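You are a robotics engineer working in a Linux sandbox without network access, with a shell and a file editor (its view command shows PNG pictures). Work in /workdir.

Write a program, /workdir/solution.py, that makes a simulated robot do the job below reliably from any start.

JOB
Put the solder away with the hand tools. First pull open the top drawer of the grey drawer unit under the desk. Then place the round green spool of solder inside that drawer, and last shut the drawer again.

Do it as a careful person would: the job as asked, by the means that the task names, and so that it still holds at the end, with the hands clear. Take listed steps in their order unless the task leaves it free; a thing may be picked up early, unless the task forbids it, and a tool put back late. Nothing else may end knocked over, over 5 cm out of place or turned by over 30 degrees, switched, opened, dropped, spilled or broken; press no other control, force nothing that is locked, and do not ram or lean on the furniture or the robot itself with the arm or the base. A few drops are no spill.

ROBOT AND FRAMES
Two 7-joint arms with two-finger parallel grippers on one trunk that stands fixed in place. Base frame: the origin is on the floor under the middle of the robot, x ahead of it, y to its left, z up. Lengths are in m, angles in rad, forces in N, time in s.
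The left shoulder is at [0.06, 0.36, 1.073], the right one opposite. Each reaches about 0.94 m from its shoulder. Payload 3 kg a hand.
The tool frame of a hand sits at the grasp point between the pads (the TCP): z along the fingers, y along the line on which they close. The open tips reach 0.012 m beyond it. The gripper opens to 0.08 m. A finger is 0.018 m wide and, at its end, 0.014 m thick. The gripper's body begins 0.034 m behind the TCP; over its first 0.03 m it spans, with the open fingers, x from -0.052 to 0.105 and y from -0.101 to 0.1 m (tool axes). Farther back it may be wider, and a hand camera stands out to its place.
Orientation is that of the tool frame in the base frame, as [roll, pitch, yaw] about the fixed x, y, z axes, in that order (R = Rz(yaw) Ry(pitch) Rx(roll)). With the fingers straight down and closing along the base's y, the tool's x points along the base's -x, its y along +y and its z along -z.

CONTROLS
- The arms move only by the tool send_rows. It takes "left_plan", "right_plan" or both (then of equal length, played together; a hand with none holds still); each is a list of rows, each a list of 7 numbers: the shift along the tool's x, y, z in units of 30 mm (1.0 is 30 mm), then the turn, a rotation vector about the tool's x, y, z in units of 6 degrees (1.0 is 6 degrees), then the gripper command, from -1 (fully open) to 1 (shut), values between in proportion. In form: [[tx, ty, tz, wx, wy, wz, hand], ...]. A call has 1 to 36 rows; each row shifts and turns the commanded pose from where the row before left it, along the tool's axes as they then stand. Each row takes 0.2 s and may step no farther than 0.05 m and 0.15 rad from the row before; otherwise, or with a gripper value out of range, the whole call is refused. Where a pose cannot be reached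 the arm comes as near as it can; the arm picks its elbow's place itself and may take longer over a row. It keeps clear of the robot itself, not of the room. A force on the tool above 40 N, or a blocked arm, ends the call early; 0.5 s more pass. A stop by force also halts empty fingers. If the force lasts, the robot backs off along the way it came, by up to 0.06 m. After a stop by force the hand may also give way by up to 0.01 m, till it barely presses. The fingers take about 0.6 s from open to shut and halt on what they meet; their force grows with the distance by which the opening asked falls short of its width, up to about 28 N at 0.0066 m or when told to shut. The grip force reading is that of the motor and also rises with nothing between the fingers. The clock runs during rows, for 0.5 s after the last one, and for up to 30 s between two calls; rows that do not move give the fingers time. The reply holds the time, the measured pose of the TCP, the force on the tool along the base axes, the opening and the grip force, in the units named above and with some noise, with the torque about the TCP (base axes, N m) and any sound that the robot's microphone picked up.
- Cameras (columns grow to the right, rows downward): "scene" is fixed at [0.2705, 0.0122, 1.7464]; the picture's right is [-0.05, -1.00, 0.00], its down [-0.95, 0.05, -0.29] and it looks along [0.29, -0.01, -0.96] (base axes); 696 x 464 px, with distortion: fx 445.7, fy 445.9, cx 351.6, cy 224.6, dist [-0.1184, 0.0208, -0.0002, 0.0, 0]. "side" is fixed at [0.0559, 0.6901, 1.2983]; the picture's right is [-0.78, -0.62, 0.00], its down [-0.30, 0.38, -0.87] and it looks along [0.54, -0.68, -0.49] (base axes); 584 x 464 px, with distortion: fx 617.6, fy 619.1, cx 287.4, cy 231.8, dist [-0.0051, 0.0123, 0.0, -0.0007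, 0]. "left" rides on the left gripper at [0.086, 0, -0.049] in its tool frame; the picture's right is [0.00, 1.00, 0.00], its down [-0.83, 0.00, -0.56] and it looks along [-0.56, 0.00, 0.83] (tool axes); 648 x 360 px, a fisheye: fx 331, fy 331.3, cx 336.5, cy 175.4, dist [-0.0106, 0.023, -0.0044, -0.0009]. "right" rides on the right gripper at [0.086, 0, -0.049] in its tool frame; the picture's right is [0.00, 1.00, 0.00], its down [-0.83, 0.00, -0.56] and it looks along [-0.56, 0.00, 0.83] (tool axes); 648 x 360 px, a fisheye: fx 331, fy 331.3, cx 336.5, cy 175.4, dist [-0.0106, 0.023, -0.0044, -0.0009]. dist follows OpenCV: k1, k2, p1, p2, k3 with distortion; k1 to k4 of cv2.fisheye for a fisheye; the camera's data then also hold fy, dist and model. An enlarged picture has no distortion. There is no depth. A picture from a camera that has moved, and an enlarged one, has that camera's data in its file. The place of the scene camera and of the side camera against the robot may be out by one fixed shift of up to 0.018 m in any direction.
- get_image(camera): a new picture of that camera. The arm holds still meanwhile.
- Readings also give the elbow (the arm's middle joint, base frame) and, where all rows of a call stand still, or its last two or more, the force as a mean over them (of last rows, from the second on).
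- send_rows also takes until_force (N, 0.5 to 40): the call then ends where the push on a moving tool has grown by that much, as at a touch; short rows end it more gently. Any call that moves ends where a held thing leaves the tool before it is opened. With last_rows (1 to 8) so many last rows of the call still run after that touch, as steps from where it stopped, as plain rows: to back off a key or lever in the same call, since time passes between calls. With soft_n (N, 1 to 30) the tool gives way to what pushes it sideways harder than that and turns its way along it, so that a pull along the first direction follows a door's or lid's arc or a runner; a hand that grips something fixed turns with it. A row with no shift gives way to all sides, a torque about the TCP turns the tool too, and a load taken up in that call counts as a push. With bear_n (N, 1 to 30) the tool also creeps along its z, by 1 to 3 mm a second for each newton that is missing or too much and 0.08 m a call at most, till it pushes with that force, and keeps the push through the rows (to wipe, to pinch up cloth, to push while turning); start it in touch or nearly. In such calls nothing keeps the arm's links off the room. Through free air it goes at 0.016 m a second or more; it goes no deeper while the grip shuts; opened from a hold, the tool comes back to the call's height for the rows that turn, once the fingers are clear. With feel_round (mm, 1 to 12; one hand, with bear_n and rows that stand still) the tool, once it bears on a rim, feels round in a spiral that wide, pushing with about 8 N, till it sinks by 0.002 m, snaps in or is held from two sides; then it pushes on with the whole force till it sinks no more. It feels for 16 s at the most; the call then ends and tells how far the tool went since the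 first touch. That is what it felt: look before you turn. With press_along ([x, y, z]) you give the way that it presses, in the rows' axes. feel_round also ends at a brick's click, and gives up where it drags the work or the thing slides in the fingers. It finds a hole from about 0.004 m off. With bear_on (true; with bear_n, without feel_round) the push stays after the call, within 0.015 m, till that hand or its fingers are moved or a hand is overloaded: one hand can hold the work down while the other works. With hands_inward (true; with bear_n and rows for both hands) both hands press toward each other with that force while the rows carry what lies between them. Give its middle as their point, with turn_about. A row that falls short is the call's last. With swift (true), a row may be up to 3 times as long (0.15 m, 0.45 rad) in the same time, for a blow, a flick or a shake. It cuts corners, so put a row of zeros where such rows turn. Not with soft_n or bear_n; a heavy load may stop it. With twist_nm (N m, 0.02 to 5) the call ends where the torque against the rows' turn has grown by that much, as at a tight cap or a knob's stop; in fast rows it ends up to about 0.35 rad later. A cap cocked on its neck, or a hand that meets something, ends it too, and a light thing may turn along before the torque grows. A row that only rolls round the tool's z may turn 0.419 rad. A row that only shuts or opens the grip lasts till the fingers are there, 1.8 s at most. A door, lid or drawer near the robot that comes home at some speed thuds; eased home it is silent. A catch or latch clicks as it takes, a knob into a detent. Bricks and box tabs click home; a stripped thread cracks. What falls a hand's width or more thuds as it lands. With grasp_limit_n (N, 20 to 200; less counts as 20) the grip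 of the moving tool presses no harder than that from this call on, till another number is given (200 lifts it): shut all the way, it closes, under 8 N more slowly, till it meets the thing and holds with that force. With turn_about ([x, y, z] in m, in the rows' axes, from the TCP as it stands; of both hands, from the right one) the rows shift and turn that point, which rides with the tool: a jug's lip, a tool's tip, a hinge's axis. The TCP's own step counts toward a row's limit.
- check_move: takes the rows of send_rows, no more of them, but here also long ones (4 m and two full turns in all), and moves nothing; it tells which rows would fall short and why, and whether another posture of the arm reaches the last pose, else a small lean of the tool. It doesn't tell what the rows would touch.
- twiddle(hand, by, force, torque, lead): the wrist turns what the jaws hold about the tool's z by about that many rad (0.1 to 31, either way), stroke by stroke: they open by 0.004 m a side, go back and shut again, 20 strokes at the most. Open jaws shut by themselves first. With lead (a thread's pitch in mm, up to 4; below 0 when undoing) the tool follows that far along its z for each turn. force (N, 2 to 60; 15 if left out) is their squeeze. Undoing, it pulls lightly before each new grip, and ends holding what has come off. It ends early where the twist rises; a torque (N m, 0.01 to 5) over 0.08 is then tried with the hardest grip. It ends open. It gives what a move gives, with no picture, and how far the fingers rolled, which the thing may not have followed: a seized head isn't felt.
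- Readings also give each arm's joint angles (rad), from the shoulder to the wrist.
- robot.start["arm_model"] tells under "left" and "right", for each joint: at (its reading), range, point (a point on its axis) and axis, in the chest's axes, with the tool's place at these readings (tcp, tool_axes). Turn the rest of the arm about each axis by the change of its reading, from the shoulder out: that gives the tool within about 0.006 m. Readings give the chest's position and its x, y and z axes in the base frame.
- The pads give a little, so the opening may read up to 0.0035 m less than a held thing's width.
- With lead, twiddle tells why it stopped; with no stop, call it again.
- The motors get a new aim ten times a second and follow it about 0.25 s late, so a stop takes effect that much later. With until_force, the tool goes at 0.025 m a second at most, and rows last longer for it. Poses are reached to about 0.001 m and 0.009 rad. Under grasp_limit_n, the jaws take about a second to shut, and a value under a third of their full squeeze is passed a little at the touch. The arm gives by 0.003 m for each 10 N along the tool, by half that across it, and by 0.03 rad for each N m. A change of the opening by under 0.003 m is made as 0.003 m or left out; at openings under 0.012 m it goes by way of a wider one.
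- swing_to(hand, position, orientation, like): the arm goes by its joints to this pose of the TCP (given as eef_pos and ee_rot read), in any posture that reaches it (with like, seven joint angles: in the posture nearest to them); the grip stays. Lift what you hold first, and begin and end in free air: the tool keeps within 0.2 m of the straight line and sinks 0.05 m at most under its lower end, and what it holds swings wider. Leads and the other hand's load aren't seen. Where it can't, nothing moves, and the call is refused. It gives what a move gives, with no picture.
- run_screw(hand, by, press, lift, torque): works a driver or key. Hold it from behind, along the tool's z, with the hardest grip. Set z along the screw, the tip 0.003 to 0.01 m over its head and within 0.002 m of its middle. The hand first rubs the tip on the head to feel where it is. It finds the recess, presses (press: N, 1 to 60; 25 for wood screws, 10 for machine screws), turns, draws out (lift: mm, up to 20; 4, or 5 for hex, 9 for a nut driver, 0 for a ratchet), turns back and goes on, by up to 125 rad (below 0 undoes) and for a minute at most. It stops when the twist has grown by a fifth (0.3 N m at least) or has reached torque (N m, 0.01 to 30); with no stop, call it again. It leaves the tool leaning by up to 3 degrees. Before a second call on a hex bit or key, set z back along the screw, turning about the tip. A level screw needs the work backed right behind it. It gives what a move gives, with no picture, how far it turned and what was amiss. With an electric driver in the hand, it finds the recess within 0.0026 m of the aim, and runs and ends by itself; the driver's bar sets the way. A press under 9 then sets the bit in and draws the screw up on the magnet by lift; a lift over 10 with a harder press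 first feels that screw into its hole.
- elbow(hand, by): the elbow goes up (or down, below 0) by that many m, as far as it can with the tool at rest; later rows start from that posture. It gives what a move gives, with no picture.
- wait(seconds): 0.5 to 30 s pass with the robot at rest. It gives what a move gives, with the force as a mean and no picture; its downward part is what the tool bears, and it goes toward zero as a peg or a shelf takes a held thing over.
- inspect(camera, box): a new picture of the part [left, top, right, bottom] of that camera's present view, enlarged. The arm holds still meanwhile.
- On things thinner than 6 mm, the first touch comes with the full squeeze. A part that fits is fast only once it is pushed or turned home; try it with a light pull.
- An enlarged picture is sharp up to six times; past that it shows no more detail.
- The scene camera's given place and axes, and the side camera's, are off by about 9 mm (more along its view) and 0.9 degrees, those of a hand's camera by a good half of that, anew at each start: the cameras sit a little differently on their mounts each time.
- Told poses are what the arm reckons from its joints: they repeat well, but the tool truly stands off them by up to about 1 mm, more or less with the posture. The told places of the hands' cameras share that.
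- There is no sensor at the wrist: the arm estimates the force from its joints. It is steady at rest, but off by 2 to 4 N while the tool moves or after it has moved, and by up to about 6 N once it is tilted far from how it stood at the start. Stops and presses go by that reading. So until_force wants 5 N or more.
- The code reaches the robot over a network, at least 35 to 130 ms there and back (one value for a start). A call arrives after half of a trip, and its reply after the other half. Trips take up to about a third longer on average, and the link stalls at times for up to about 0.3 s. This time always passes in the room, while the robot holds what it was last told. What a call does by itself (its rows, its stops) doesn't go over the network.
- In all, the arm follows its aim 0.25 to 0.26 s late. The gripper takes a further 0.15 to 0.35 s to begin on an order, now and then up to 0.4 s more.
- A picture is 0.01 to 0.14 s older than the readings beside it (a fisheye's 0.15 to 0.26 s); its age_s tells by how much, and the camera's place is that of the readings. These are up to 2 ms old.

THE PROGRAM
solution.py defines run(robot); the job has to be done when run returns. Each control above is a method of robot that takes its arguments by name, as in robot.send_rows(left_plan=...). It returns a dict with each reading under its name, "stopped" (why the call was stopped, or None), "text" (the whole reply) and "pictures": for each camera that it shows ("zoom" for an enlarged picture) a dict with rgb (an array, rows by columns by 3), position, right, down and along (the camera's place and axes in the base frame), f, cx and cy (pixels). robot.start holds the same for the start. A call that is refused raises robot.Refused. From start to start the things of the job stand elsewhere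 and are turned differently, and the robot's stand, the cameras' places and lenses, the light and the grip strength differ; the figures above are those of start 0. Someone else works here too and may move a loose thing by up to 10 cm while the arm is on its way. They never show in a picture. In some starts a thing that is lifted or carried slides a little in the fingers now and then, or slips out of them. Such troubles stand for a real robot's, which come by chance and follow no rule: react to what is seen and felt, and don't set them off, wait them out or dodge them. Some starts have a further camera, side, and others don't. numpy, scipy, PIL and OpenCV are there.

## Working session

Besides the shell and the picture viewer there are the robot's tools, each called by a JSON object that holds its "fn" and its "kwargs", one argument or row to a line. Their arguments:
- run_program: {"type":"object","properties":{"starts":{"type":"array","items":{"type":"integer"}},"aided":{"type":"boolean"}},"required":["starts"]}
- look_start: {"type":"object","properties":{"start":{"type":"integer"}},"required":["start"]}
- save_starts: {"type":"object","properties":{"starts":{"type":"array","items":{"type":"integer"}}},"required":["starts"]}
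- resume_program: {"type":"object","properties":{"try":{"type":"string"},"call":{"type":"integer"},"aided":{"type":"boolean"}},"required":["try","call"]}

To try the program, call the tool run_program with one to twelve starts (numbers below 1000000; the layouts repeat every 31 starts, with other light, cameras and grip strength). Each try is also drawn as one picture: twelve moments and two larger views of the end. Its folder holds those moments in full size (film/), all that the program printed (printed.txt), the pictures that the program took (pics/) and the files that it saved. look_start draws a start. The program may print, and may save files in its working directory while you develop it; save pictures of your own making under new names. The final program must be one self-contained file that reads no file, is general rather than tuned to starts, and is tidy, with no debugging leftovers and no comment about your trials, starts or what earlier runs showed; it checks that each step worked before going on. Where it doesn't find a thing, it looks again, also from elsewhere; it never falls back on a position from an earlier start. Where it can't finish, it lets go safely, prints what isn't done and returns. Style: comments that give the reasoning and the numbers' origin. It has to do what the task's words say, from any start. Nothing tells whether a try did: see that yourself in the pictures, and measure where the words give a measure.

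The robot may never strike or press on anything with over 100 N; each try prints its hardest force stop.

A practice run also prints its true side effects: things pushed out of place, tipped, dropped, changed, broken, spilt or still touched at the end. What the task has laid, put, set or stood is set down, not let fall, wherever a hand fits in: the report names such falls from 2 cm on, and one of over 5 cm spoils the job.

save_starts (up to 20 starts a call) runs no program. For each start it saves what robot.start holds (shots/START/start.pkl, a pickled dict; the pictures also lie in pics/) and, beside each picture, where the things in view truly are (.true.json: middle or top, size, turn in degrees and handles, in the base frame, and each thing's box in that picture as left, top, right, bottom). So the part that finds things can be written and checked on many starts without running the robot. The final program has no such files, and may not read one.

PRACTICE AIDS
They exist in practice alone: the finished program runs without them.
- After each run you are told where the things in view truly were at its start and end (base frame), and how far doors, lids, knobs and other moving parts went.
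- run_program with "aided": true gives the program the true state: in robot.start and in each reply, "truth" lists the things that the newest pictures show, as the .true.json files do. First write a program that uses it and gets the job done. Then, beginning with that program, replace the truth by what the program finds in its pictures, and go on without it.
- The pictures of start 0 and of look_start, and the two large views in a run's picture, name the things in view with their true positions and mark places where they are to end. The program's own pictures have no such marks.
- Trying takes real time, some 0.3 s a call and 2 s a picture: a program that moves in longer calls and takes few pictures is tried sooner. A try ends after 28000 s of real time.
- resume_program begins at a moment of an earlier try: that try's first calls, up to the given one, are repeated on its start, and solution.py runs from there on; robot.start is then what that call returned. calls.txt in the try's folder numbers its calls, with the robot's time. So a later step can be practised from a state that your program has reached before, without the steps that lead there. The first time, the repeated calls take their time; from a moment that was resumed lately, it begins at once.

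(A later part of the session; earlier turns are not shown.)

```bash
cd /workdir && cat src/50_arm.py src/60_plan.py
```

```text
# ---------------------------------------------------------------- the arms

FULLY_OPEN = 0.080
ROW_TIME, ROW_SHIFT, ROW_TURN = 0.2, 0.030, np.radians(6)    # the units of send_rows
ROWS_A_CALL = 36
BRISK, STEADY, SLIDING = 0.20, 0.10, 0.07   # top speeds in m/s: free air, with a load, with the drawer
TURN_SPEED = 0.6                            # rad/s; a row allows 0.75
TRAVEL_HEIGHT = 0.83                        # the fingertips pass 0.04 over the spool on the desk
STRAIGHT_ELBOW = 0.47                       # joint 4's angle at which the arm is longest


def upright(yaw, lean=0.0):
    """Tool axes with the fingers down and the camera behind them, looking along yaw.

    A lean swings the fingertips forward, toward yaw, about their closing line.
    """
    return Rotation.from_euler("zyz", [0.0, np.pi - lean, yaw]).as_matrix()


class Chain:
    """An arm's kinematics from the model that the robot tells. Works on many postures at once."""

    def __init__(self, start, name):
        model = start["arm_model"][name]
        chest, axes = np.array(start["chest position"]), np.array(start["chest axes"])
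        self.home = np.array(model["at"])
        self.low, self.high = np.array(model["range"]).T
        self.points = chest + np.array(model["point"]) @ axes
        self.joint_axes = unit_vector(np.array(model["axis"]) @ axes)
        self.tcp = chest + np.array(model["tcp"]) @ axes
        self.tool = (np.array(model["tool_axes"]) @ axes).T
        self.shoulder = self.points[0]

    def forward(self, postures):
        """The TCP, the tool's axes, and a point and the axis of each joint."""
        turn, shift = np.tile(np.eye(3), (len(postures), 1, 1)), np.zeros((len(postures), 3))
        points, axes = [], []
        for point, axis, angles in zip(self.points, self.joint_axes, (postures - self.home).T):
            points.append(turn @ point + shift)
            axes.append(turn @ axis)
            turn = turn @ Rotation.from_rotvec(angles[:, None] * axis).as_matrix()
            shift = points[-1] - turn @ point
        return turn @ self.tcp + shift, turn @ self.tool, np.stack(points, 1), np.stack(axes, 1)

    def solve(self, postures, tcp, tool, rounds=60):
        """Damped least squares from the postures toward a pose: the new postures and how easy they are.

        Ease is the least room that any joint has left, in rad, or below zero
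        by the miss where the pose isn't reached.
        """
        lever = 0.3    # weighs a rad of turn against a m of shift
        for _ in range(rounds):
            at, turned, points, axes = self.forward(postures)
            error = np.hstack([tcp - at, lever * Rotation.from_matrix(tool @ turned.swapaxes(1, 2)).as_rotvec()])
            miss = np.linalg.norm(error, axis=1)
            if miss.max() < 2e-4:
                break
            jacobian = np.concatenate([np.cross(axes, at[:, None] - points), lever * axes], 2)
            # Joints near a limit are made reluctant, as the arm's own controller makes them.
            free = np.clip(np.minimum(postures - self.low, self.high - postures) / 0.25, 0.05, 1)[..., None]
            damping = (1e-4 + 0.02 * miss)[:, None, None] * np.eye(6)
            pull = np.linalg.solve(jacobian.swapaxes(1, 2) @ (free * jacobian) + damping, error[..., None])
            step = ((free * jacobian) @ pull)[..., 0]
            step *= np.minimum(1, 0.4 / (np.abs(step).max(1, keepdims=True) + 1e-9))
            postures = np.clip(postures + step, self.low, self.high)
        room = np.minimum(postures - self.low, self.high - postures).min(1)
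        return postures, np.where(miss < 1e-3, np.minimum(room, postures[:, 3] - STRAIGHT_ELBOW), -miss)

    def ease(self, tcps, tools):
        """How easily each pose is reached in the start's kind of posture: elbow up, wrist unflipped."""
        tcps, tools = np.reshape(tcps, (-1, 3)), np.reshape(tools, (-1, 3, 3))
        best = np.full(len(tcps), -np.inf)
        for roll in (-2.8, -1.0, 0.8):    # the last joint's range, covered in three tries
            seeds = np.tile(np.append(self.home[:6], roll), (len(tcps), 1))
            postures, ease = self.solve(seeds, tcps, tools)
            best = np.maximum(best, np.where(np.abs(postures[:, 4]) < 1.6, ease, -1.0))
        return best

    def cramped(self, posture, poses):
        """At how many poses of a path the last joint is near an end of its travel."""
        postures, count = np.array([posture]), 0
        for tcp, tool in poses:
            postures, _ = self.solve(postures, tcp, tool, rounds=8)
            count += not self.low[6] + 0.2 < postures[0, 6] < self.high[6] - 0.2
        return count


class Dropped(Unfinished):
    """The thing in the hand has left it."""


class Hand:
    """Moves one arm and takes its camera's pictures."""

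    def __init__(self, robot, name):
        self.robot, self.name = robot, name
        self.chain = Chain(robot.start, name)
        self.asked_opening = FULLY_OPEN
        self.held = 0.0    # the width of what is in the fingers
        self.parked = False
        self.read(robot.start)
        self.mount = None
        self.first_view = self.view_of(robot.start["pictures"][name])

    def read(self, reply):
        self.tcp = np.array(reply[self.name + "_eef_pos"])
        self.tool = Rotation.from_euler("xyz", reply[self.name + "_ee_rot"]).as_matrix()
        self.posture = np.array(reply[self.name + "_joint angles"])
        self.opening = reply[self.name + "_width"]
        self.force = np.array(reply[self.name + "_force"])
        self.stopped = reply["stopped"]

    def view_of(self, picture):
        if self.mount is None and self.opening > 0.07:    # wide fingers give the best scale
            self.mount = find_mount(View(picture), self.tcp, self.tool, self.opening)
        return hand_view(picture, self.tcp, self.tool, self.opening, self.mount)

    def look(self):
        return self.view_of(self.robot.get_image(camera=self.name)["pictures"][self.name])

    def bearing(self, point):
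        """The yaw at which a point lies from the shoulder."""
        dx, dy, _ = point - self.chain.shoulder
        return np.arctan2(dy, dx)

    def shortfall(self, tcp, tool, room):
        """How far a pose has to be drawn toward the shoulder to leave that much room in all joints.
        It is below zero where the pose is too near."""
        backs = span(0.2, 0.002)
        ease = self.chain.ease(tcp - np.outer(backs, heading(self.bearing(tcp))), [tool] * len(backs))
        return min(backs[ease > room], key=abs, default=np.inf)

    def path(self, poses, speed):
        """Poses a row apart along straight legs. Each leg eases in and out, so its corners aren't cut
        and nothing in the drawer is set rolling."""
        def leg(start, start_tool, end, turn):
            seconds = max(np.linalg.norm(end - start) / speed, np.linalg.norm(turn) / TURN_SPEED)
            rows = int(np.ceil(seconds / ROW_TIME)) + (seconds > ROW_TIME) + (seconds == 0)
            pace = np.minimum(np.minimum(np.arange(1, rows + 1), np.arange(rows, 0, -1)), 2) / 2
            return [(start + (end - start) * share, start_tool @ Rotation.from_rotvec(turn * share).as_matrix())
                    for share in np.cumsum(pace) / pace.sum()]

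        path = [(self.tcp, self.tool)]
        for end, end_tool in poses:
            turn = Rotation.from_matrix(path[-1][1].T @ end_tool).as_rotvec()
            angle = np.linalg.norm(turn)
            ways = [leg(*path[-1], end, turn)]
            if angle > 1.0:    # the wrist may run out of travel on the short way round
                ways.append(leg(*path[-1], end, turn * (1 - 2 * np.pi / angle)))
                ways.sort(key=lambda way: self.chain.cramped(self.posture, path + way))
            path += ways[0]
        return path

    def rows(self, path):
        grip = 1 - 2 * self.asked_opening / FULLY_OPEN
        return [[*(tool.T @ (end - start) / ROW_SHIFT).tolist(),
                 *(Rotation.from_matrix(tool.T @ end_tool).as_rotvec() / ROW_TURN).tolist(), float(grip)]
                for (start, tool), (end, end_tool) in zip(path, path[1:])]

    def send(self, rows, **options):
        self.parked = False
        for first in range(0, len(rows), ROWS_A_CALL):
            self.read(self.robot.send_rows(**{self.name + "_plan": rows[first:first + ROWS_A_CALL]}, **options))
            if self.opening < self.held - 0.003:
                self.confirm_hold()
            if self.stopped:
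                break

    def confirm_hold(self):
        """The fingers have come closer. Given time, empty ones shut all the way."""
        self.opening = self.held = self.robot.wait(seconds=0.6)[self.name + "_width"]
        if self.held < 0.005:
            self.held = 0.0
            raise Dropped(f"the {self.name} hand lost its hold")

    def can_follow(self, *poses):
        """Asks the robot, which also knows its own body's shape."""
        rows = self.rows([(self.tcp, self.tool), *poses])
        return "fall short" not in self.robot.check_move(**{self.name + "_plan": rows})["text"]

    def is_at(self, tcp, tool):
        # Several times the 1 mm and 0.009 rad to which poses are reached.
        return (np.linalg.norm(tcp - self.tcp) < 0.005
                and Rotation.from_matrix(self.tool.T @ tool).magnitude() < 0.04)

    def glide(self, *poses, speed=BRISK):
        """Goes through the poses, and makes sure that it got to the last."""
        for way in (poses, poses[-1:]):
            self.send(self.rows(self.path(way, speed)))
            if self.is_at(*poses[-1]):
                return
            if self.stopped or np.linalg.norm(poses[-1][0] - self.tcp) > 0.02:
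                break    # only a small remainder is safe to make good in a straight line
        raise Unfinished(f"the {self.name} hand fell short of its aim ({self.stopped or 'out of reach'})")

    def travel(self, tcp, tool):
        """Straight up to a free height, across, and straight down."""
        def raised(place):
            return np.append(place[:2], max(place[2], TRAVEL_HEIGHT))

        self.glide((raised(self.tcp), self.tool), (raised(tcp), tool), (tcp, tool))

    def shift(self, by, speed=BRISK):
        self.glide((self.tcp + by, self.tool), speed=speed)

    def feel(self, tcp, force):
        """Goes slowly toward a place till the push has grown by force. Tells whether it touched."""
        self.send(self.rows(self.path([(tcp, self.tool)], 0.02)), until_force=force)
        return bool(self.stopped)

    def swing(self, tcp, tool, posture):
        self.parked = False
        self.read(self.robot.swing_to(hand=self.name, position=tcp.tolist(), like=posture.tolist(),
                                      orientation=Rotation.from_matrix(tool).as_euler("xyz").tolist()))
        if not self.is_at(tcp, tool):
            raise Unfinished(f"the {self.name} arm could not change its posture ({self.stopped})")

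    def set_opening(self, opening, **options):
        self.held = 0.0
        if opening != self.asked_opening:
            self.asked_opening = opening
            self.send(self.rows([(self.tcp, self.tool)] * 2), **options)

    def grip(self, least, most, squeeze):
        """Shuts the fingers and tells whether they have met something of that width."""
        self.set_opening(0.0, grasp_limit_n=squeeze)
        self.held = self.opening if least < self.opening < most else 0.0
        return self.held > 0

# ---------------------------------------------------------------- reaching the handle

FIRST_PULL = 0.16     # by the handle: about as far as the wrist can come back before it meets the robot's stand
FULL_PULL = 0.37      # of the runners' 0.415, so the drawer never hits their stop
LAST_PUSH = 0.12      # what is left for the handle when shutting
LANE = -0.245         # unit-frame x where the hand goes up and down, clear of the handle after the first pull
TURNING_HEIGHT = 0.95    # a swing sinks by 0.05 at most and the hand is 0.11 wide: that stays above the desk


def bar(unit, pull=0.0):
    return unit.to_base([-BAR_STANDOFF - pull, 0.0, BAR_HEIGHT])


def stand_clearance(tcps, tools, points):
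    """From the wrist to the plate that carries the arms (front edge at x = 0.16, 0.68 to 0.74 high)."""
    balls = np.stack([tcps - 0.25 * tools[..., 2], points[:, 4], (points[:, 3] + 3 * points[:, 4]) / 4], 1)
    return np.hypot(np.maximum(balls[..., 0] - 0.16, 0), np.maximum(np.abs(balls[..., 2] - 0.71) - 0.03, 0)).min(1) - 0.06


def plan_handle_grips(unit, hands):
    """Ways to pinch the bar from above and below, best first: (hand, tool axes, posture at the turning place).

    The handle is low and may be at the very end of an arm's reach, and there
    only a flipped wrist gets the fingers level enough. So many postures are
    tried along the whole way. Above 35 degrees of pitch the gripper's body
    would meet the unit's top edge.
    """
    pitch, yaw, roll, _ = np.radians(grid([15, 20, 25, 30, 35], span(24, 8), [90, -90], range(10))).T
    level = Rotation.from_euler("zyx", np.stack([roll, np.pi / 2 + pitch, 0 * pitch], 1))
    about_closing_line = Rotation.from_rotvec(np.outer(yaw, [0, 1, 0]))
    tools = unit.axes @ (level * about_closing_line).as_matrix()
    way = [[x, 0, BAR_HEIGHT] for x in np.linspace(-BAR_STANDOFF, LANE, 8)]
    way += [[LANE, 0, z] for z in np.linspace(BAR_HEIGHT, TURNING_HEIGHT, 10)[1:]]
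    random, plans = np.random.default_rng(0), []
    for hand in hands:
        chain = hand.chain
        # Seeds with the elbow up and the upper arm forward; the wrist is anywhere.
        postures = random.uniform(chain.low, chain.high, (len(tools), 7))
        postures[:, :4] = random.uniform([-0.8, 1.0, -0.5, 0.8], [0.8, 1.6, 0.5, 1.8], (len(tools), 4))
        score = np.full(len(tools), 0.3)    # more room than that is of no further use
        for number, tcp in enumerate(unit.to_base(way)):
            postures, ease = chain.solve(postures, tcp, tools, rounds=10 if number else 80)
            clearance = stand_clearance(*chain.forward(postures)[:3])
            score = np.minimum(score, np.minimum(ease, 8 * clearance))
        taste = 0.05 * (np.abs(pitch - np.radians(25)) + np.abs(yaw))
        plans += [(score[k] - taste[k], hand, tools[k], postures[k]) for k in np.flatnonzero(score > 0)]
    return [plan[1:] for plan in sorted(plans, key=lambda plan: -plan[0])]


# ---------------------------------------------------------------- taking and setting down the spool

GRIP_DEPTH = 0.005          # of the TCP under the spool's top, which puts the upper flange on the pads
RELEASE_OPENING = 0.062     # 5 mm a side over the spool
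# Corners in the tool's x and y: the gripper's body, and the narrower camera and housing on either side of it.
HAND_OUTLINE = np.vstack([grid([-0.032, 0.032], [-0.101, 0.101], [0.0]), grid([-0.052, 0.105], [-0.03, 0.03], [0.0])])
FINGER_OUTLINE = grid(span(0.009, 0.009), np.array([-1, 1]) * (RELEASE_OPENING / 2 + 0.014), [0.0])


def plan_set_down(unit, pull, floor, hands):
    """The hand, TCP and tool axes that leave most room round the spool, the fingers and the gripper's body.

    The body is 0.2 m long and goes in between the walls, so the hand's yaw
    decides which patches of the floor it can serve.
    """
    places = floor.places[floor.room(floor.places) > SPOOL_RADIUS]
    if not len(places):
        raise Unfinished("the drawer has no free patch for the spool")
    tcps, tools, margins = [], [], []
    for yaw in np.radians(np.arange(0, 360, 10)):
        x, y, _ = (places[:, None] + HAND_OUTLINE @ upright(yaw).T).T
        margin = np.min([floor.room(places) - SPOOL_RADIUS,
                         floor.room(places[:, None] + FINGER_OUTLINE @ upright(yaw).T).min(1),
                         INSIDE_HALF_WIDTH - np.abs(y).max(0),
                         x.min(0) - (INSIDE_FRONT - pull),
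                         -OVERHANG - 0.03 - x.max(0)], axis=0)    # the wrist passes the desk's edge, and is wider
        tcps.append(unit.to_base([*places[margin.argmax(), :2], DRAWER_FLOOR + SPOOL_HEIGHT - GRIP_DEPTH]))
        tools.append(upright(unit.yaw + yaw))
        margins.append(margin.max() - 0.0005 * (1 - np.cos(yaw)))    # of two alike, the one that faces the unit
    # 0.3 rad of room in every joint is worth as much as 12 mm round the hand; more of either adds nothing.
    scores = np.array([np.minimum(np.minimum(margins, 0.04 * hand.chain.ease(tcps, tools)), 0.012) for hand in hands])
    # The first hand is taken unless the other does clearly better.
    which, best = np.unravel_index((scores - 0.003 * np.arange(len(hands))[:, None]).argmax(), scores.shape)
    print("margin", margins[best], scores[which, best])
    if scores[which, best] <= 0:
        raise Unfinished("no hand reaches a free patch of the drawer")
    return hands[which], tcps[best], tools[best]


def grasp_pose(top, yaw, lean):
    """A leaning hand has its camera on the upper side. It grips higher if its body would meet the desk."""
    lowest = top[2] - SPOOL_HEIGHT + 0.005 + 0.052 * np.sin(lean) - 0.034 * np.cos(lean)
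    tcp = np.append(top[:2], max(top[2] - GRIP_DEPTH, lowest))
    return tcp, upright(yaw + np.pi, -lean) if lean else upright(yaw)
```

```bash
cd /workdir && cat src/70_job.py dev.py
```

```text
# ---------------------------------------------------------------- the job

HANDLE_OPENING = 0.036
CARRY_LIFT = 0.025
MOST_SHORT = 0.024


class Job:
    def __init__(self, robot):
        self.robot = robot
        self.hands = [Hand(robot, "left"), Hand(robot, "right")]
        self.unit = None
        self.pull = 0.0
        self.survey = None
        self.drawer_view = None
        self.handle_grip = None
        self.taken_from = None

    # ---- sharing the room between the arms

    def park(self, hand):
        if not hand.parked:
            hand.travel(hand.chain.shoulder * [0, 1.2, 0] + [0.40, 0.0, 1.02], upright(0.0))
            hand.parked = True

    def use(self, hand):
        self.hands.sort(key=lambda other: other is not hand)
        self.park(self.hands[1])
        return hand

    def handiest(self, *poses):
        tcps, tools = zip(*poses)
        return self.use(max(self.hands, key=lambda hand: min(hand.chain.ease(tcps, tools).min(), 0.08)))

    def look_from(self, tcp, tool):
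        hand = self.handiest((tcp, tool))
        hand.travel(tcp - min(hand.shortfall(tcp, tool, 0.08), 0.2) * heading(hand.bearing(tcp)), tool)
        hand.set_opening(FULLY_OPEN)
        return hand.look()

    # ---- the drawer

    def locate_unit(self):
        views, scene = [hand.first_view for hand in self.hands], View(self.robot.start["pictures"]["scene"])
        for glance in (None, -0.7, 0.7, 0.0):
            if glance is not None:
                views.append(self.look_from(0.5 * heading(glance) + UP, upright(glance)))
            guess = guess_unit(views, [scene])
            self.hands.sort(key=lambda hand: np.linalg.norm(hand.chain.shoulder - guess.origin))
            views.append(self.look_from(guess.to_base([-0.27, 0.0, TRAVEL_HEIGHT]), upright(guess.yaw)))
            self.unit = fit_unit(views[-1], guess)
            if self.unit is not None:
                hand = self.hands[0]
                self.survey = hand, (hand.tcp, hand.tool), views[-1]
                return
        raise Unfinished("the drawer unit was not found")

    def look_at_fronts(self):
        hand, pose, shut_view = self.survey
        self.use(hand).travel(*pose)
        hand.set_opening(FULLY_OPEN)
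        return measure_ajar(shut_view, hand.look(), self.unit)

    def look_into_drawer(self, pull):
        share = np.interp(pull, [FIRST_PULL, FULL_PULL], [0, 1])
        tcp = self.unit.to_base([0.07 * share - pull, 0.0, TRAVEL_HEIGHT - 0.05 * share])
        self.drawer_view = self.look_from(tcp, upright(self.unit.yaw, -0.2 * share))
        return measure_pull(self.drawer_view, self.unit)

    def see_drawer(self):
        for expected in (self.pull, FIRST_PULL, 0.0, FULL_PULL):
            pull = self.look_at_fronts() if expected < 0.075 else self.look_into_drawer(expected)
            print("pull", expected, pull)
            if pull is not None:
                self.pull = pull
                return
        raise Unfinished("the pictures don't show how far the drawer is out")

    def on_lane(self, height):
        return self.unit.to_base([LANE, 0.0, height])

    @contextmanager
    def before_handle(self, opening):
        turning, lane = self.on_lane(TURNING_HEIGHT), self.on_lane(BAR_HEIGHT)
        for hand, tool, posture in [self.handle_grip] if self.handle_grip else plan_handle_grips(self.unit, self.hands)[:6]:
            self.use(hand).travel(turning, upright(hand.bearing(turning)))
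            usual = turning, hand.tool, hand.posture
            hand.set_opening(opening)
            hand.swing(turning, tool, posture)
            if hand.can_follow((lane, tool), (bar(self.unit, 0.002), tool), (lane, tool), (turning, tool)):
                break
            hand.swing(*usual)
        else:
            raise Unfinished("no arm reaches the handle")
        self.handle_grip = hand, tool, posture
        hand.glide((lane, tool))
        try:
            yield hand, tool
        finally:
            hand.set_opening(opening)
            hand.glide((lane, tool), speed=STEADY)
            hand.glide((turning, tool))
            hand.swing(*usual)

    def pull_handle(self):
        with self.before_handle(HANDLE_OPENING) as (hand, tool), suppress(Dropped):
            hand.glide((bar(self.unit, self.pull + 0.03), tool))
            hand.feel(bar(self.unit, self.pull), 10)
            if hand.grip(BAR_THICKNESS - 0.004, BAR_THICKNESS + 0.004, 20):
                hand.glide((bar(self.unit, FIRST_PULL), tool), speed=SLIDING)
                self.pull = FIRST_PULL

    def push_handle(self):
        with self.before_handle(0.0) as (hand, tool):
            def touching(pull):
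                return bar(self.unit, pull) - tool[:, 2] * (0.012 + BAR_THICKNESS / 2)

            hand.glide((touching(self.pull + 0.015), tool), speed=STEADY)
            hand.glide((touching(0.025), tool), speed=SLIDING)
            hand.feel(touching(-0.008), 12)
            self.pull = 0.0

    def slide_drawer(self, goal):
        def at_front(pull, offset, height=FRONT_TOP - 0.008):
            lean = np.radians(np.interp(pull, [FIRST_PULL, FULL_PULL], [15, 0]))
            return self.unit.to_base([offset - pull, 0.0, height]), upright(self.unit.yaw, lean)

        touch, gap = (FRONT_THICKNESS + 0.009, 0.015) if goal > self.pull else (-0.012, -0.015)
        first, last = at_front(self.pull, touch + gap), at_front(goal, touch)
        hand = self.handiest(first, last)
        hand.set_opening(0.0)
        hand.travel(*at_front(self.pull, touch + gap, FRONT_TOP + 0.03))
        if not hand.feel(first[0], 10):
            hand.glide(last, speed=SLIDING)
            hand.glide(at_front(goal, touch + gap))
            self.pull = goal

    def open_drawer(self):
        for _ in range(5):
            if self.pull < FIRST_PULL - 0.02:
                self.pull_handle()
            else:
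                self.slide_drawer(FULL_PULL)
            self.see_drawer()
            if self.pull > FULL_PULL - 0.03:
                return
        raise Unfinished("the drawer doesn't come open")

    def shut_drawer(self):
        for _ in range(5):
            if self.pull > FIRST_PULL:
                self.slide_drawer(LAST_PUSH)
            else:
                self.push_handle()
            self.see_drawer()
            if self.pull < 0.002:
                return
        raise Unfinished("the drawer doesn't shut")

    # ---- the spool

    def desk_places(self):
        return self.unit.to_base(grid(np.arange(-0.07, 0.6, 0.004), np.arange(-0.5, 0.8, 0.004), [DESK_TOP + SPOOL_HEIGHT]))

    def green_in_drawer(self):
        places = grid(np.arange(-self.pull, 0.05, 0.002), span(INSIDE_HALF_WIDTH, 0.002), [DRAWER_FLOOR + SPOOL_HEIGHT])
        view = self.drawer_view
        area = (view.sample(greenness(view), self.unit.to_base(places)) * view.shows(self.unit.to_base(places))).sum() * 0.002 ** 2
        print("green", area * 1e4)
        return area

    def locate_spool(self):
        for along_desk in (-0.05, -0.25, 0.25, 0.55):
            view = self.look_from(self.unit.to_base([-0.04, along_desk, 0.95]), upright(self.unit.yaw, 0.1))
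            top = find_spool(view, self.desk_places())
            print("survey", top)
            if top is not None:
                return top, view
        raise Unfinished("the spool was not found")

    def pick(self, hand, top, yaw, lean):
        def aim():
            tcp, tool = grasp_pose(top, yaw, lean)
            short = hand.shortfall(tcp, tool, 0.08)
            return (tcp - short * heading(hand.bearing(top)) if short <= (MOST_SHORT if lean else 0.004) else None), tool

        hand.set_opening(FULLY_OPEN)
        tcp, tool = aim()
        hand.travel(tcp - tool[:, 2] * 0.12, tool)
        for _ in range(4):
            top = find_spool(hand.look(), self.desk_places())
            print("spool", top)
            if top is None:
                return False
            tcp, tool = aim()
            if tcp is None:
                return False
            if np.linalg.norm(tcp - tool[:, 2] * 0.045 - hand.tcp) < 0.004:
                break
            hand.glide((tcp - tool[:, 2] * 0.045, tool), speed=STEADY)
        else:
            return False
        if not hand.feel(tcp, 10) and hand.grip(0.04, 2 * SPOOL_RADIUS + 0.004, 200):
            self.taken_from = hand.tcp, tool
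            hand.look()
            hand.shift(UP * (CARRY_LIFT if np.linalg.norm((top - hand.tcp)[:2]) < 0.007 else 0.002), STEADY)
            return True
        hand.set_opening(FULLY_OPEN)
        hand.shift(-tool[:, 2] * 0.045, STEADY)
        return False

    def set_down(self, hand, tcp):
        hand.feel(tcp - UP * 0.006, 6)
        print("set down", bool(hand.stopped), hand.tcp - tcp)
        hand.look()
        hand.set_opening(RELEASE_OPENING)
        hand.shift(-hand.tool[:, 2] * 0.045, STEADY)

    def fetch(self, top, desk, placer):
        options = [(hand.shortfall(*grasp_pose(top + 0.01 * heading(hand.bearing(top)), hand.bearing(top), lean), 0.08), lean, hand)
                   for hand in self.hands for lean in np.radians([15, 25, 35, 45])]
        short, lean, hand = min(options, key=lambda option: option[:2])
        if short > MOST_SHORT + 0.01:
            raise Unfinished("the spool is out of reach")
        stages = self.unit.to_base(desk.places[desk.room(desk.places) > 0.05] + UP * SPOOL_HEIGHT)
        stage = stages[np.linalg.norm(stages - placer.chain.shoulder, axis=1).argmin()]
        print("fetch", hand.name, np.degrees(lean), short, stage)
        if self.pick(self.use(hand), top, hand.bearing(top), lean):
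            tcp, tool = grasp_pose(stage, hand.bearing(stage), lean)
            hand.glide((np.append(tcp[:2], hand.tcp[2]), tool), speed=STEADY)
            self.set_down(hand, tcp)

    def carry_spool(self):
        unit = self.unit
        top, view = self.locate_spool()
        floor = Surface(self.drawer_view, unit, (INSIDE_FRONT - self.pull, -INSIDE_HALF_WIDTH),
                        (-OVERHANG, INSIDE_HALF_WIDTH), DRAWER_FLOOR + 0.004, 3.0)
        nearest_first = sorted(self.hands, key=lambda hand: np.linalg.norm(hand.chain.shoulder - top))
        hand, spot, tool = plan_set_down(unit, self.pull, floor, nearest_first)
        yaw = hand.bearing(top)
        if hand.shortfall(*grasp_pose(top + 0.01 * heading(yaw), yaw, 0.0), 0.08) > 0:
            self.fetch(top, Surface(view, unit, (-OVERHANG, -0.28), (0.2, 0.28), DESK_TOP, 6.5), hand)
        elif self.pick(self.use(hand), top, yaw, 0.0):
            edge = unit.to_base([-OVERHANG + 0.03, unit.from_base(spot)[1], hand.tcp[2]])
            hand.glide((edge, tool), (np.append(spot[:2], edge[2]), tool), (spot + UP * 0.10, tool), speed=STEADY)
            hand.look()
            self.set_down(hand, spot)

    def stow_spool(self):
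        green_before = self.green_in_drawer()
        for _ in range(8):
            try:
                self.carry_spool()
            except Dropped:
                print("dropped")
                self.hands[0].look()
            self.see_drawer()
            if self.green_in_drawer() > green_before + 0.0003:
                return
        raise Unfinished("the spool is not in the drawer")


def run(robot):
    job = Job(robot)
    try:
        job.locate_unit()
        job.open_drawer()
        job.stow_spool()
        job.shut_drawer()
        for hand in job.hands:
            job.park(hand)
    except (Unfinished, robot.Refused) as reason:
        print("Not done:", reason)


# ======== development overlay ========
import pickle as _pk, traceback as _tb, time as _tm
np.set_printoptions(precision=4, suppress=True, linewidth=200)
_REC = []; _LOG = open("dev.log", "w"); _ST = {}
import builtins as _bi
def _log(*a): _bi.print(*a, file=_LOG, flush=True)
def print(*a): _bi.print(*a); _log('  ##', *a)
class _Spy:
    def __init__(s, r): s._r = r; s.start = r.start; s.Refused = r.Refused; s.n = 0; s.last = r.start; _ST['spy'] = s; s.note(r.start)
    def note(s, rep):
        for t in rep.get('truth') or []: _ST[t['name']] = t
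    def __getattr__(s, name):
        f = getattr(s._r, name)
        def call(**kw):
            s.n += 1
            who = '>'.join(fr.name for fr in _tb.extract_stack()[:-1] if fr.name not in ('run', '_run', 'send', '<module>') and 'solution' in fr.filename)
            try: rep = f(**kw)
            except Exception as e: _log(s.n, who, name, 'REFUSED', e); raise
            s.note(rep)
            h = kw.get('hand') or ('left' if 'left_plan' in kw else 'right')
            if name in ('send_rows', 'swing_to', 'wait'):
                s.last = rep
                extra = [l for l in rep['text'].split('\n') if not l.startswith(('left_', 'right_', 'chest', 'time', 'left joints', 'right joints'))]
                _log(s.n, rep['time'], who, h[0], rep[h + '_eef_pos'], 'F', rep[h + '_force'], 'w', rep[h + '_width'], 'q', np.round(rep[h + '_joint angles'], 2).tolist(), (rep['stopped'] or '')[:110], [e[:200] for e in extra if not e.startswith(('stopped','stops so'))] or '')
            elif name == 'check_move': _log(s.n, who, rep['text'])
            else:
                c = kw['camera']; l = s.last
                _REC.append(dict(n=s.n, who=who, cam=c, kind=name, pic=list(rep['pictures'].values())[0], truth=rep.get('truth'),
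                                 pose={k: l[c + k] for k in ('_eef_pos', '_ee_rot', '_width')} if c in ('left', 'right') else None))
                _log(s.n, who, name, c, [(t['name'][:6], t.get('now', t.get('centre'))) for t in rep.get('truth') or [] if t['name'] in ('solder spool', 'top drawer unit drawer')])
            return rep
        return call
_run = run
def run(robot):
    spy = _Spy(robot)
    try: _run(spy)
    finally: _pk.dump(dict(start=robot.start, rec=_REC), open('rec.pkl', 'wb'))
```

```bash
cd /workdir && ls runs | tail -20 && for s in 39 0; do echo == $s; cut -c1-260 runs/010_start$s/dev.log | tail -28; done
```

```text
008_start16
008_start8
009_start10
009_start12
009_start24
009_start29
009_start3
009_start39
010_start0
010_start1
010_start10
010_start11
010_start13
010_start2
010_start39
010_start4
010_start5
010_start6
010_start7
010_start9
== 39
26 63.1 open_drawer>see_drawer>look_into_drawer>look_from>set_opening r [0.5106, -0.0764, 0.7805] F [1.3, -1.6, 3.4] w 0.0796 q [0.24, 0.56, 0.29, 2.13, -0.1, 0.65, 0.59]  
27 open_drawer>see_drawer>look_into_drawer>look_from>look get_image right [('top dr', 0.3695), ('solder', [0.949, -0.326, 0.763])]
  ## step 1.7275658
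  ## pull 0.37 0.3700000000000003
  ## green 0.0
28 66.6 stow_spool>carry_spool>locate_spool>look_from>travel>glide r [0.7714, -0.1274, 0.9501] F [-0.4, -2.5, 1.7] w 0.0796 q [0.16, 0.71, 0.22, 1.38, -0.2, 0.98, 0.42]  
29 stow_spool>carry_spool>locate_spool>look_from>look get_image right [('top dr', 0.3695), ('solder', [0.949, -0.326, 0.763])]
  ## survey [ 0.9499 -0.3257  0.776 ]
  ## margin 0.007992403876506004 0.007992403876506004
  ## fetch right 45.0 0.008 [ 0.8156 -0.2729  0.776 ]
30 75.9 stow_spool>carry_spool>fetch>pick>travel>glide r [0.8651, -0.3288, 0.8562] F [0.4, -0.3, 0.3] w 0.0796 q [-0.22, 0.97, 0.19, 1.4, -1.31, 0.01, -2.05]  
31 stow_spool>carry_spool>fetch>pick>look get_image right [('top dr', 0.3695), ('solder', [0.949, -0.326, 0.763])]
  ## spool [ 0.9497 -0.3254  0.776 ]
32 77.9 stow_spool>carry_spool>fetch>pick>glide r [0.9179, -0.3261, 0.8029] F [1.7, 0.2, -1.2] w 0.0796 q [-0.26, 1.29, 0.38, 1.04, -1.13, 0.14, -2.4]  
33 stow_spool>carry_spool>fetch>pick>look get_image right [('top dr', 0.3695), ('solder', [0.949, -0.326, 0.763])]
  ## spool [ 0.9493 -0.3255  0.776 ]
34 81.4 stow_spool>carry_spool>fetch>pick>feel r [0.9495, -0.3261, 0.7708] F [1.0, -0.9, 0.2] w 0.0796 q [-0.18, 1.62, 0.57, 0.56, -0.94, 0.3, -2.79]  
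35 83.1 stow_spool>carry_spool>fetch>pick>grip>set_opening r [0.9492, -0.3258, 0.771] F [0.7, -1.5, -0.7] w 0.0511 q [-0.18, 1.61, 0.56, 0.56, -0.95, 0.29, -2.78]  
36 stow_spool>carry_spool>fetch>pick>look get_image right [('top dr', 0.3695), ('solder', [0.949, -0.326, 0.763])]
37 84.4 stow_spool>carry_spool>fetch>pick>shift>glide r [0.9494, -0.3265, 0.7958] F [-0.3, 0.1, 0.7] w 0.0511 q [-0.22, 1.5, 0.53, 0.72, -0.99, 0.27, -2.69]  
38 86.8 stow_spool>carry_spool>fetch>glide r [0.8152, -0.2735, 0.7965] F [2.0, -1.6, -0.7] w 0.0511 q [-0.1, 1.0, 0.12, 1.35, -2.12, -0.04, -1.19]  
39 89.2 stow_spool>carry_spool>fetch>set_down>feel r [0.8162, -0.2725, 0.7709] F [1.7, -2.0, -0.4] w 0.0511 q [-0.13, 1.06, 0.17, 1.31, -2.19, -0.0, -1.17] stopped in row 9 (right hand): the force on the tool changed by as much as was asked; the commanded pose
  ## set down True [ 0.0006  0.0004 -0.0001]
40 stow_spool>carry_spool>fetch>set_down>look get_image right [('top dr', 0.3695), ('solder', [0.816, -0.272, 0.763])]
41 90.3 stow_spool>carry_spool>fetch>set_down>set_opening r [0.8162, -0.2724, 0.7709] F [1.9, -1.6, -0.5] w 0.062 q [-0.13, 1.07, 0.17, 1.31, -2.19, -0.0, -1.17]  
42 91.7 stow_spool>carry_spool>fetch>set_down>shift>glide r [0.7849, -0.2766, 0.8024] F [3.7, -1.6, -0.3] w 0.062 q [-0.21, 0.92, 0.27, 1.51, -2.34, 0.05, -1.07]  
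43 95.4 stow_spool>see_drawer>look_into_drawer>look_from>travel>glide r [0.6464, -0.1769, 0.8298] F [0.5, -0.5, 1.7] w 0.062 q [-0.22, 0.91, 0.44, 1.48, -2.83, -0.57, -1.92]  ['right hand out of reach, approached as far as the arm can: row 15 (row 15: joint 5,
  ## Not done: the right hand fell short of its aim (out of reach)
== 0
20 47.5 open_drawer>slide_drawer>set_opening r [0.6016, -0.0306, 0.8299] F [2.0, -0.3, 0.2] w 0.0 q [0.43, 0.6, 0.12, 1.89, -0.1, 0.66, 0.61]  
21 50.3 open_drawer>slide_drawer>travel>glide r [0.6431, -0.0315, 0.6446] F [0.1, -2.9, -0.8] w 0.0 q [0.58, 1.08, -0.09, 1.67, -0.34, 0.18, 0.88]  
22 53.1 open_drawer>slide_drawer>feel r [0.643, -0.0305, 0.606] F [0.2, -0.5, -0.3] w 0.0 q [0.59, 1.18, -0.1, 1.58, -0.33, 0.17, 0.88]  
23 57.3 open_drawer>slide_drawer>glide r [0.4164, -0.0299, 0.606] F [2.7, -1.7, 0.6] w 0.0 q [0.68, 0.94, 0.01, 2.17, -0.27, 0.04, 0.97]  
24 58.1 open_drawer>slide_drawer>glide r [0.4308, -0.0294, 0.6052] F [1.7, -1.3, 0.4] w 0.0 q [0.66, 0.95, 0.02, 2.13, -0.28, 0.07, 0.95]  
25 61.4 open_drawer>see_drawer>look_into_drawer>look_from>travel>glide r [0.4607, -0.031, 0.7801] F [0.2, -0.5, 1.0] w 0.0 q [0.37, 0.53, 0.28, 2.19, -0.04, 0.61, 0.66]  
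26 63.0 open_drawer>see_drawer>look_into_drawer>look_from>set_opening r [0.4609, -0.031, 0.7804] F [0.2, -0.7, 0.8] w 0.0799 q [0.37, 0.52, 0.28, 2.19, -0.04, 0.6, 0.66]  
27 open_drawer>see_drawer>look_into_drawer>look_from>look get_image right [('top dr', 0.3688), ('solder', [0.822, 0.005, 0.763])]
  ## step 1.6957848
  ## pull 0.37 0.36900000000000027
  ## green 0.0
28 66.7 stow_spool>carry_spool>locate_spool>look_from>travel>glide r [0.7209, -0.0821, 0.9509] F [-0.7, -1.8, -1.1] w 0.0799 q [0.28, 0.59, 0.15, 1.56, -0.16, 0.91, 0.5]  
29 stow_spool>carry_spool>locate_spool>look_from>look get_image right [('top dr', 0.3688), ('solder', [0.822, 0.005, 0.763])]
  ## survey [0.8233 0.0053 0.776 ]
  ## margin 0.009111062569605123 0.009111062569605123
  ## fetch right 25.0 0.0 [0.763  0.1967 0.776 ]
30 76.8 stow_spool>carry_spool>fetch>pick>travel>glide r [0.7775, -0.0165, 0.8798] F [-0.2, -2.4, -1.8] w 0.0799 q [-0.05, 0.96, 0.64, 1.43, -0.87, 0.55, -2.67]  
31 stow_spool>carry_spool>fetch>pick>look get_image right [('top dr', 0.3688), ('solder', [0.822, 0.005, 0.763])]
  ## spool [0.8209 0.0038 0.776 ]
32 78.8 stow_spool>carry_spool>fetch>pick>glide r [0.8037, -0.004, 0.8113] F [-1.0, -1.6, 0.4] w 0.0799 q [0.05, 1.18, 0.58, 1.18, -0.88, 0.56, -2.71]  
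33 stow_spool>carry_spool>fetch>pick>look get_image right [('top dr', 0.3688), ('solder', [0.822, 0.005, 0.763])]
  ## spool [0.8208 0.0046 0.776 ]
34 82.5 stow_spool>carry_spool>fetch>pick>feel r [0.8203, 0.0043, 0.7712] F [-0.9, -2.7, -0.8] w 0.0799 q [0.12, 1.34, 0.57, 0.96, -0.86, 0.59, -2.78]  
35 84.2 stow_spool>carry_spool>fetch>pick>grip>set_opening r [0.8205, 0.0042, 0.7713] F [-1.1, -2.4, -0.9] w 0.0511 q [0.12, 1.34, 0.57, 0.96, -0.86, 0.59, -2.78]  
36 stow_spool>carry_spool>fetch>pick>look get_image right [('top dr', 0.3688), ('solder', [0.822, 0.005, 0.763])]
37 85.5 stow_spool>carry_spool>fetch>pick>shift>glide r [0.8206, 0.0038, 0.7957] F [-0.4, -0.5, -2.2] w 0.0511 q [0.1, 1.28, 0.58, 1.01, -0.85, 0.6, -2.77]  
38 87.9 stow_spool>carry_spool>fetch>glide r [0.7804, 0.1363, 0.7967] F [-0.6, -2.2, -2.6] w 0.0511 q [0.45, 1.56, 0.64, 0.42, -0.74, 0.81, -3.0]  ['right hand out of reach, approached as far as the arm can: row 9 (row 9: the arm is stretched; short by 0.017 m
  ## Not done: the right hand fell short of its aim (out of reach)
```

```bash
cd /workdir && for s in 5 7 1; do echo == $s; grep -n -B4 -A4 -i "40 N\|force" runs/010_start$s/dev.log | cut -c1-300 | grep -v "^--" | tail -40; done
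```

```text
== 5
45-36 stow_spool>carry_spool>pick>look get_image right [('top dr', 0.3709), ('solder', [0.769, -0.122, 0.763])]
46-37 77.7 stow_spool>carry_spool>pick>shift>glide r [0.77, -0.1218, 0.7966] F [-0.7, -1.7, -3.5] w 0.0506 q [0.16, 1.01, 0.24, 1.24, -0.25, 0.92, 0.12]  
47-38 83.9 stow_spool>carry_spool>glide r [0.5466, -0.083, 0.6019] F [-0.8, 1.0, 0.6] w 0.0506 q [0.42, 1.02, 0.07, 1.91, -0.26, 0.21, 0.88]  
48-39 stow_spool>carry_spool>look get_image right [('top dr', 0.3709), ('solder', [0.545, -0.083, 0.593])]
49:40 90.0 stow_spool>carry_spool>set_down>feel r [0.547, -0.0849, 0.5043] F [-1.1, -0.2, -0.2] w 0.0506 q [0.42, 1.31, 0.05, 1.66, -0.28, 0.17, 0.89] stopped in row 28 (right hand): the force on the tool changed by as much as was asked; the commanded pose now  
50-  ## set down True [ 0.0014 -0.0013  0.0013]
51-41 stow_spool>carry_spool>set_down>look get_image right [('top dr', 0.3709), ('solder', [0.546, -0.085, 0.496])]
52-42 91.2 stow_spool>carry_spool>set_down>set_opening r [0.5462, -0.0853, 0.5043] F [-1.8, -0.9, -1.4] w 0.0616 q [0.42, 1.31, 0.05, 1.67, -0.28, 0.17, 0.89]  
53-43 92.6 stow_spool>carry_spool>set_down>shift>glide r [0.5464, -0.0854, 0.5486] F [-2.2, -1.3, -1.2] w 0.0616 q [0.42, 1.18, 0.06, 1.79, -0.28, 0.18, 0.89]  
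72-57 123.1 shut_drawer>push_handle>before_handle>swing r [0.5138, -0.0274, 0.9499] F [-0.9, -1.4, 1.1] w 0.0 q [0.62, 0.12, 0.06, 2.39, -2.19, 0.58, -2.09]  
73-58 shut_drawer>push_handle>before_handle>can_follow every row is in reach
74-59 126.1 shut_drawer>push_handle>before_handle>glide r [0.5139, -0.0281, 0.5464] F [-2.3, 0.3, 1.5] w 0.0 q [0.68, 1.23, 0.07, 1.83, -2.54, 1.02, -1.6]  
75-60 127.5 shut_drawer>push_handle>glide r [0.5685, -0.0307, 0.5542] F [-4.0, 0.5, 1.1] w 0.0 q [0.62, 1.25, 0.04, 1.71, -2.58, 0.91, -1.64]  
76:61 128.6 shut_drawer>push_handle>glide r [0.5819, -0.0308, 0.5549] F [0.3, 0.1, 0.5] w 0.0012 q [0.61, 1.26, 0.04, 1.67, -2.58, 0.89, -1.65] stopped in row 3 (right hand): the force on the tool passed its limit at 40 N (the readings are from after the 
77-62 130.1 shut_drawer>push_handle>before_handle>glide r [0.5133, -0.0276, 0.5463] F [0.1, -1.4, 0.4] w 0.0 q [0.69, 1.23, 0.06, 1.83, -2.53, 1.02, -1.6]  
78-63 133.1 shut_drawer>push_handle>before_handle>glide r [0.5147, -0.027, 0.9488] F [-0.3, -0.6, -1.5] w 0.0 q [0.65, 0.12, 0.04, 2.39, -2.18, 0.57, -2.09]  
79-64 136.8 shut_drawer>push_handle>before_handle>swing r [0.514, -0.0275, 0.9498] F [-1.1, -1.3, -1.2] w 0.0 q [0.22, 0.22, 0.42, 2.15, -0.12, 0.8, 0.09]  
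80:  ## Not done: the right hand fell short of its aim (stopped in row 3 (right hand): the force on the tool passed its limit at 40 N (the readings are from after the stop); the commanded pose is now the measured one)
== 7
45-35 87.5 stow_spool>carry_spool>fetch>pick>grip>set_opening r [0.8201, -0.0758, 0.7706] F [0.9, 1.0, 1.6] w 0.0509 q [-0.01, 1.27, 0.61, 1.05, -0.8, 0.76, -2.81]  
46-36 stow_spool>carry_spool>fetch>pick>look get_image right [('top dr', 0.3706), ('solder', [0.82, -0.076, 0.763])]
47-37 88.8 stow_spool>carry_spool>fetch>pick>shift>glide r [0.8197, -0.0764, 0.7962] F [-0.8, 0.9, -2.7] w 0.0509 q [-0.02, 1.22, 0.62, 1.09, -0.79, 0.78, -2.81]  
48-38 91.6 stow_spool>carry_spool>fetch>glide r [0.7597, -0.2601, 0.7958] F [1.4, 1.5, -1.9] w 0.0509 q [-0.4, 0.91, 0.58, 1.69, -0.87, 0.52, -2.62]  
49:39 94.1 stow_spool>carry_spool>fetch>set_down>feel r [0.7601, -0.26, 0.7708] F [1.0, 1.6, 1.1] w 0.0509 q [-0.37, 0.96, 0.55, 1.66, -0.9, 0.49, -2.6] stopped in row 9 (right hand): the force on the tool changed by as much as was asked; the commanded pose now l 
50-  ## set down True [ 0.0005  0.0002 -0.0002]
51-40 stow_spool>carry_spool>fetch>set_down>look get_image right [('top dr', 0.3706), ('solder', [0.76, -0.26, 0.763])]
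52-41 95.4 stow_spool>carry_spool>fetch>set_down>set_opening r [0.7602, -0.2599, 0.7708] F [1.1, 1.8, 1.0] w 0.0619 q [-0.37, 0.96, 0.55, 1.66, -0.9, 0.49, -2.6]  
53-42 96.8 stow_spool>carry_spool>fetch>set_down>shift>glide r [0.7485, -0.2615, 0.814] F [0.8, 0.4, -0.6] w 0.0619 q [-0.43, 0.85, 0.6, 1.76, -0.86, 0.52, -2.61]  
72-54 stow_spool>carry_spool>pick>look get_image right [('top dr', 0.3706), ('solder', [0.76, -0.26, 0.763])]
73-55 121.1 stow_spool>carry_spool>pick>shift>glide r [0.761, -0.26, 0.7969] F [1.6, 1.1, 0.2] w 0.0505 q [0.01, 0.86, 0.16, 1.51, -0.18, 0.79, 0.09]  
74-56 128.1 stow_spool>carry_spool>glide r [0.5455, -0.0833, 0.6031] F [-0.3, 1.0, 1.2] w 0.0505 q [0.44, 1.02, 0.05, 1.92, -0.21, 0.21, 0.85]  
75-57 stow_spool>carry_spool>look get_image right [('top dr', 0.3706), ('solder', [0.545, -0.084, 0.594])]
76:58 134.3 stow_spool>carry_spool>set_down>feel r [0.5454, -0.0851, 0.5046] F [0.3, 1.2, 3.1] w 0.0505 q [0.46, 1.3, 0.03, 1.68, -0.19, 0.16, 0.84] stopped in row 28 (right hand): the force on the tool changed by as much as was asked; the commanded pose now  
77-  ## set down True [ 0.0009 -0.      0.0016]
78-59 stow_spool>carry_spool>set_down>look get_image right [('top dr', 0.3706), ('solder', [0.545, -0.085, 0.496])]
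79-60 135.6 stow_spool>carry_spool>set_down>set_opening r [0.5444, -0.0856, 0.5045] F [0.9, 1.2, 2.7] w 0.0625 q [0.46, 1.3, 0.03, 1.68, -0.19, 0.16, 0.84]  
80-61 137.0 stow_spool>carry_spool>set_down>shift>glide r [0.5446, -0.0861, 0.5494] F [2.1, 0.4, -1.2] w 0.0625 q [0.45, 1.17, 0.03, 1.8, -0.19, 0.17, 0.84]  
86-  ## green 26.67536
87-65 144.0 shut_drawer>slide_drawer>set_opening r [0.4601, -0.0294, 0.7806] F [0.6, 0.4, 2.8] w 0.0 q [0.37, 0.52, 0.28, 2.19, -0.04, 0.6, 0.66]  
88-66 147.2 shut_drawer>slide_drawer>travel>glide r [0.3644, -0.0282, 0.6446] F [0.2, 0.5, 2.0] w 0.0 q [0.76, 0.79, -0.0, 2.34, -0.36, 0.0, 1.12]  
89-67 150.0 shut_drawer>slide_drawer>feel r [0.3634, -0.0284, 0.6054] F [1.5, 0.7, 2.3] w 0.0 q [0.79, 0.92, -0.02, 2.27, -0.34, -0.05, 1.12]  
90:68 151.2 shut_drawer>slide_drawer>glide r [0.3814, -0.0293, 0.6057] F [-0.6, 2.0, 0.9] w 0.0 q [0.76, 0.92, -0.02, 2.24, -0.35, -0.03, 1.1] stopped in row 4 (right hand): the force on the tool passed its limit at 40 N (the readings are from after the 
91:  ## Not done: the right hand fell short of its aim (stopped in row 4 (right hand): the force on the tool passed its limit at 40 N (the readings are from after the stop); the commanded pose is now the measured one)
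== 1
45-36 stow_spool>carry_spool>pick>look get_image right [('top dr', 0.3709), ('solder', [0.753, -0.068, 0.763])]
46-37 80.3 stow_spool>carry_spool>pick>shift>glide r [0.7556, -0.0683, 0.7946] F [-0.1, 0.2, -1.5] w 0.0514 q [0.2, 1.04, 0.29, 1.2, -0.3, 0.94, 0.14]  
47-38 86.4 stow_spool>carry_spool>glide r [0.5448, -0.0842, 0.6031] F [-1.4, 1.0, 0.7] w 0.0514 q [0.4, 1.02, 0.08, 1.92, -0.31, 0.22, 0.91]  
48-39 stow_spool>carry_spool>look get_image right [('top dr', 0.3709), ('solder', [0.541, -0.084, 0.596])]
49:40 92.8 stow_spool>carry_spool>set_down>feel r [0.5455, -0.0839, 0.5032] F [0.4, 0.3, 0.6] w 0.0514 q [0.42, 1.31, 0.06, 1.66, -0.29, 0.17, 0.89] stopped in row 28 (right hand): the force on the tool changed by as much as was asked; the commanded pose now  
50-  ## set down True [0.0012 0.001  0.0002]
51-41 stow_spool>carry_spool>set_down>look get_image right [('top dr', 0.3709), ('solder', [0.542, -0.083, 0.495])]
52-42 94.0 stow_spool>carry_spool>set_down>set_opening r [0.5455, -0.0838, 0.5031] F [0.4, -0.2, 0.1] w 0.0623 q [0.42, 1.31, 0.06, 1.66, -0.29, 0.17, 0.9]  
53-43 95.3 stow_spool>carry_spool>set_down>shift>glide r [0.545, -0.0843, 0.5482] F [-1.2, 0.3, -2.1] w 0.0623 q [0.42, 1.18, 0.06, 1.79, -0.28, 0.18, 0.9]  
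73-58 shut_drawer>push_handle>before_handle>can_follow every row is in reach
74-59 129.1 shut_drawer>push_handle>before_handle>glide r [0.5156, -0.0296, 0.5459] F [0.0, -1.9, 1.6] w 0.0 q [0.61, 1.25, 0.16, 1.8, -2.39, 1.07, -1.78]  
75-60 130.5 shut_drawer>push_handle>glide r [0.568, -0.0291, 0.5545] F [-2.2, -0.7, -1.0] w 0.0 q [0.58, 1.26, 0.12, 1.68, -2.41, 0.97, -1.82]  
76-61 132.8 shut_drawer>push_handle>glide r [0.6778, -0.0279, 0.5549] F [-4.0, -0.3, 0.3] w 0.0 q [0.49, 1.42, 0.09, 1.29, -2.4, 0.73, -1.99]  
77:62 135.0 shut_drawer>push_handle>feel r [0.7039, -0.0278, 0.5556] F [-1.1, 0.0, 1.8] w 0.0018 q [0.47, 1.48, 0.08, 1.16, -2.38, 0.67, -2.05] stopped in row 9 (right hand): the force on the tool passed its limit at 40 N (the readings are from after the ['heard: click']
78-63 137.8 shut_drawer>push_handle>before_handle>glide r [0.5153, -0.0286, 0.5466] F [0.4, -1.1, -0.7] w 0.0 q [0.64, 1.25, 0.13, 1.8, -2.38, 1.06, -1.75]  
79-64 140.8 shut_drawer>push_handle>before_handle>glide r [0.5157, -0.0294, 0.9495] F [-1.4, -0.4, 0.2] w 0.0 q [0.58, 0.13, 0.15, 2.39, -1.96, 0.68, -2.26]  
80-65 144.7 shut_drawer>push_handle>before_handle>swing r [0.5151, -0.0286, 0.9496] F [-0.8, 0.1, -0.9] w 0.0 q [0.21, 0.22, 0.43, 2.15, -0.13, 0.8, 0.09]  
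81-66 146.8 shut_drawer>see_drawer>look_at_fronts>travel>glide r [0.4766, -0.0331, 0.8298] F [-1.0, 0.6, 1.3] w 0.0 q [0.36, 0.38, 0.28, 2.29, -0.22, 0.49, 0.78]  
```

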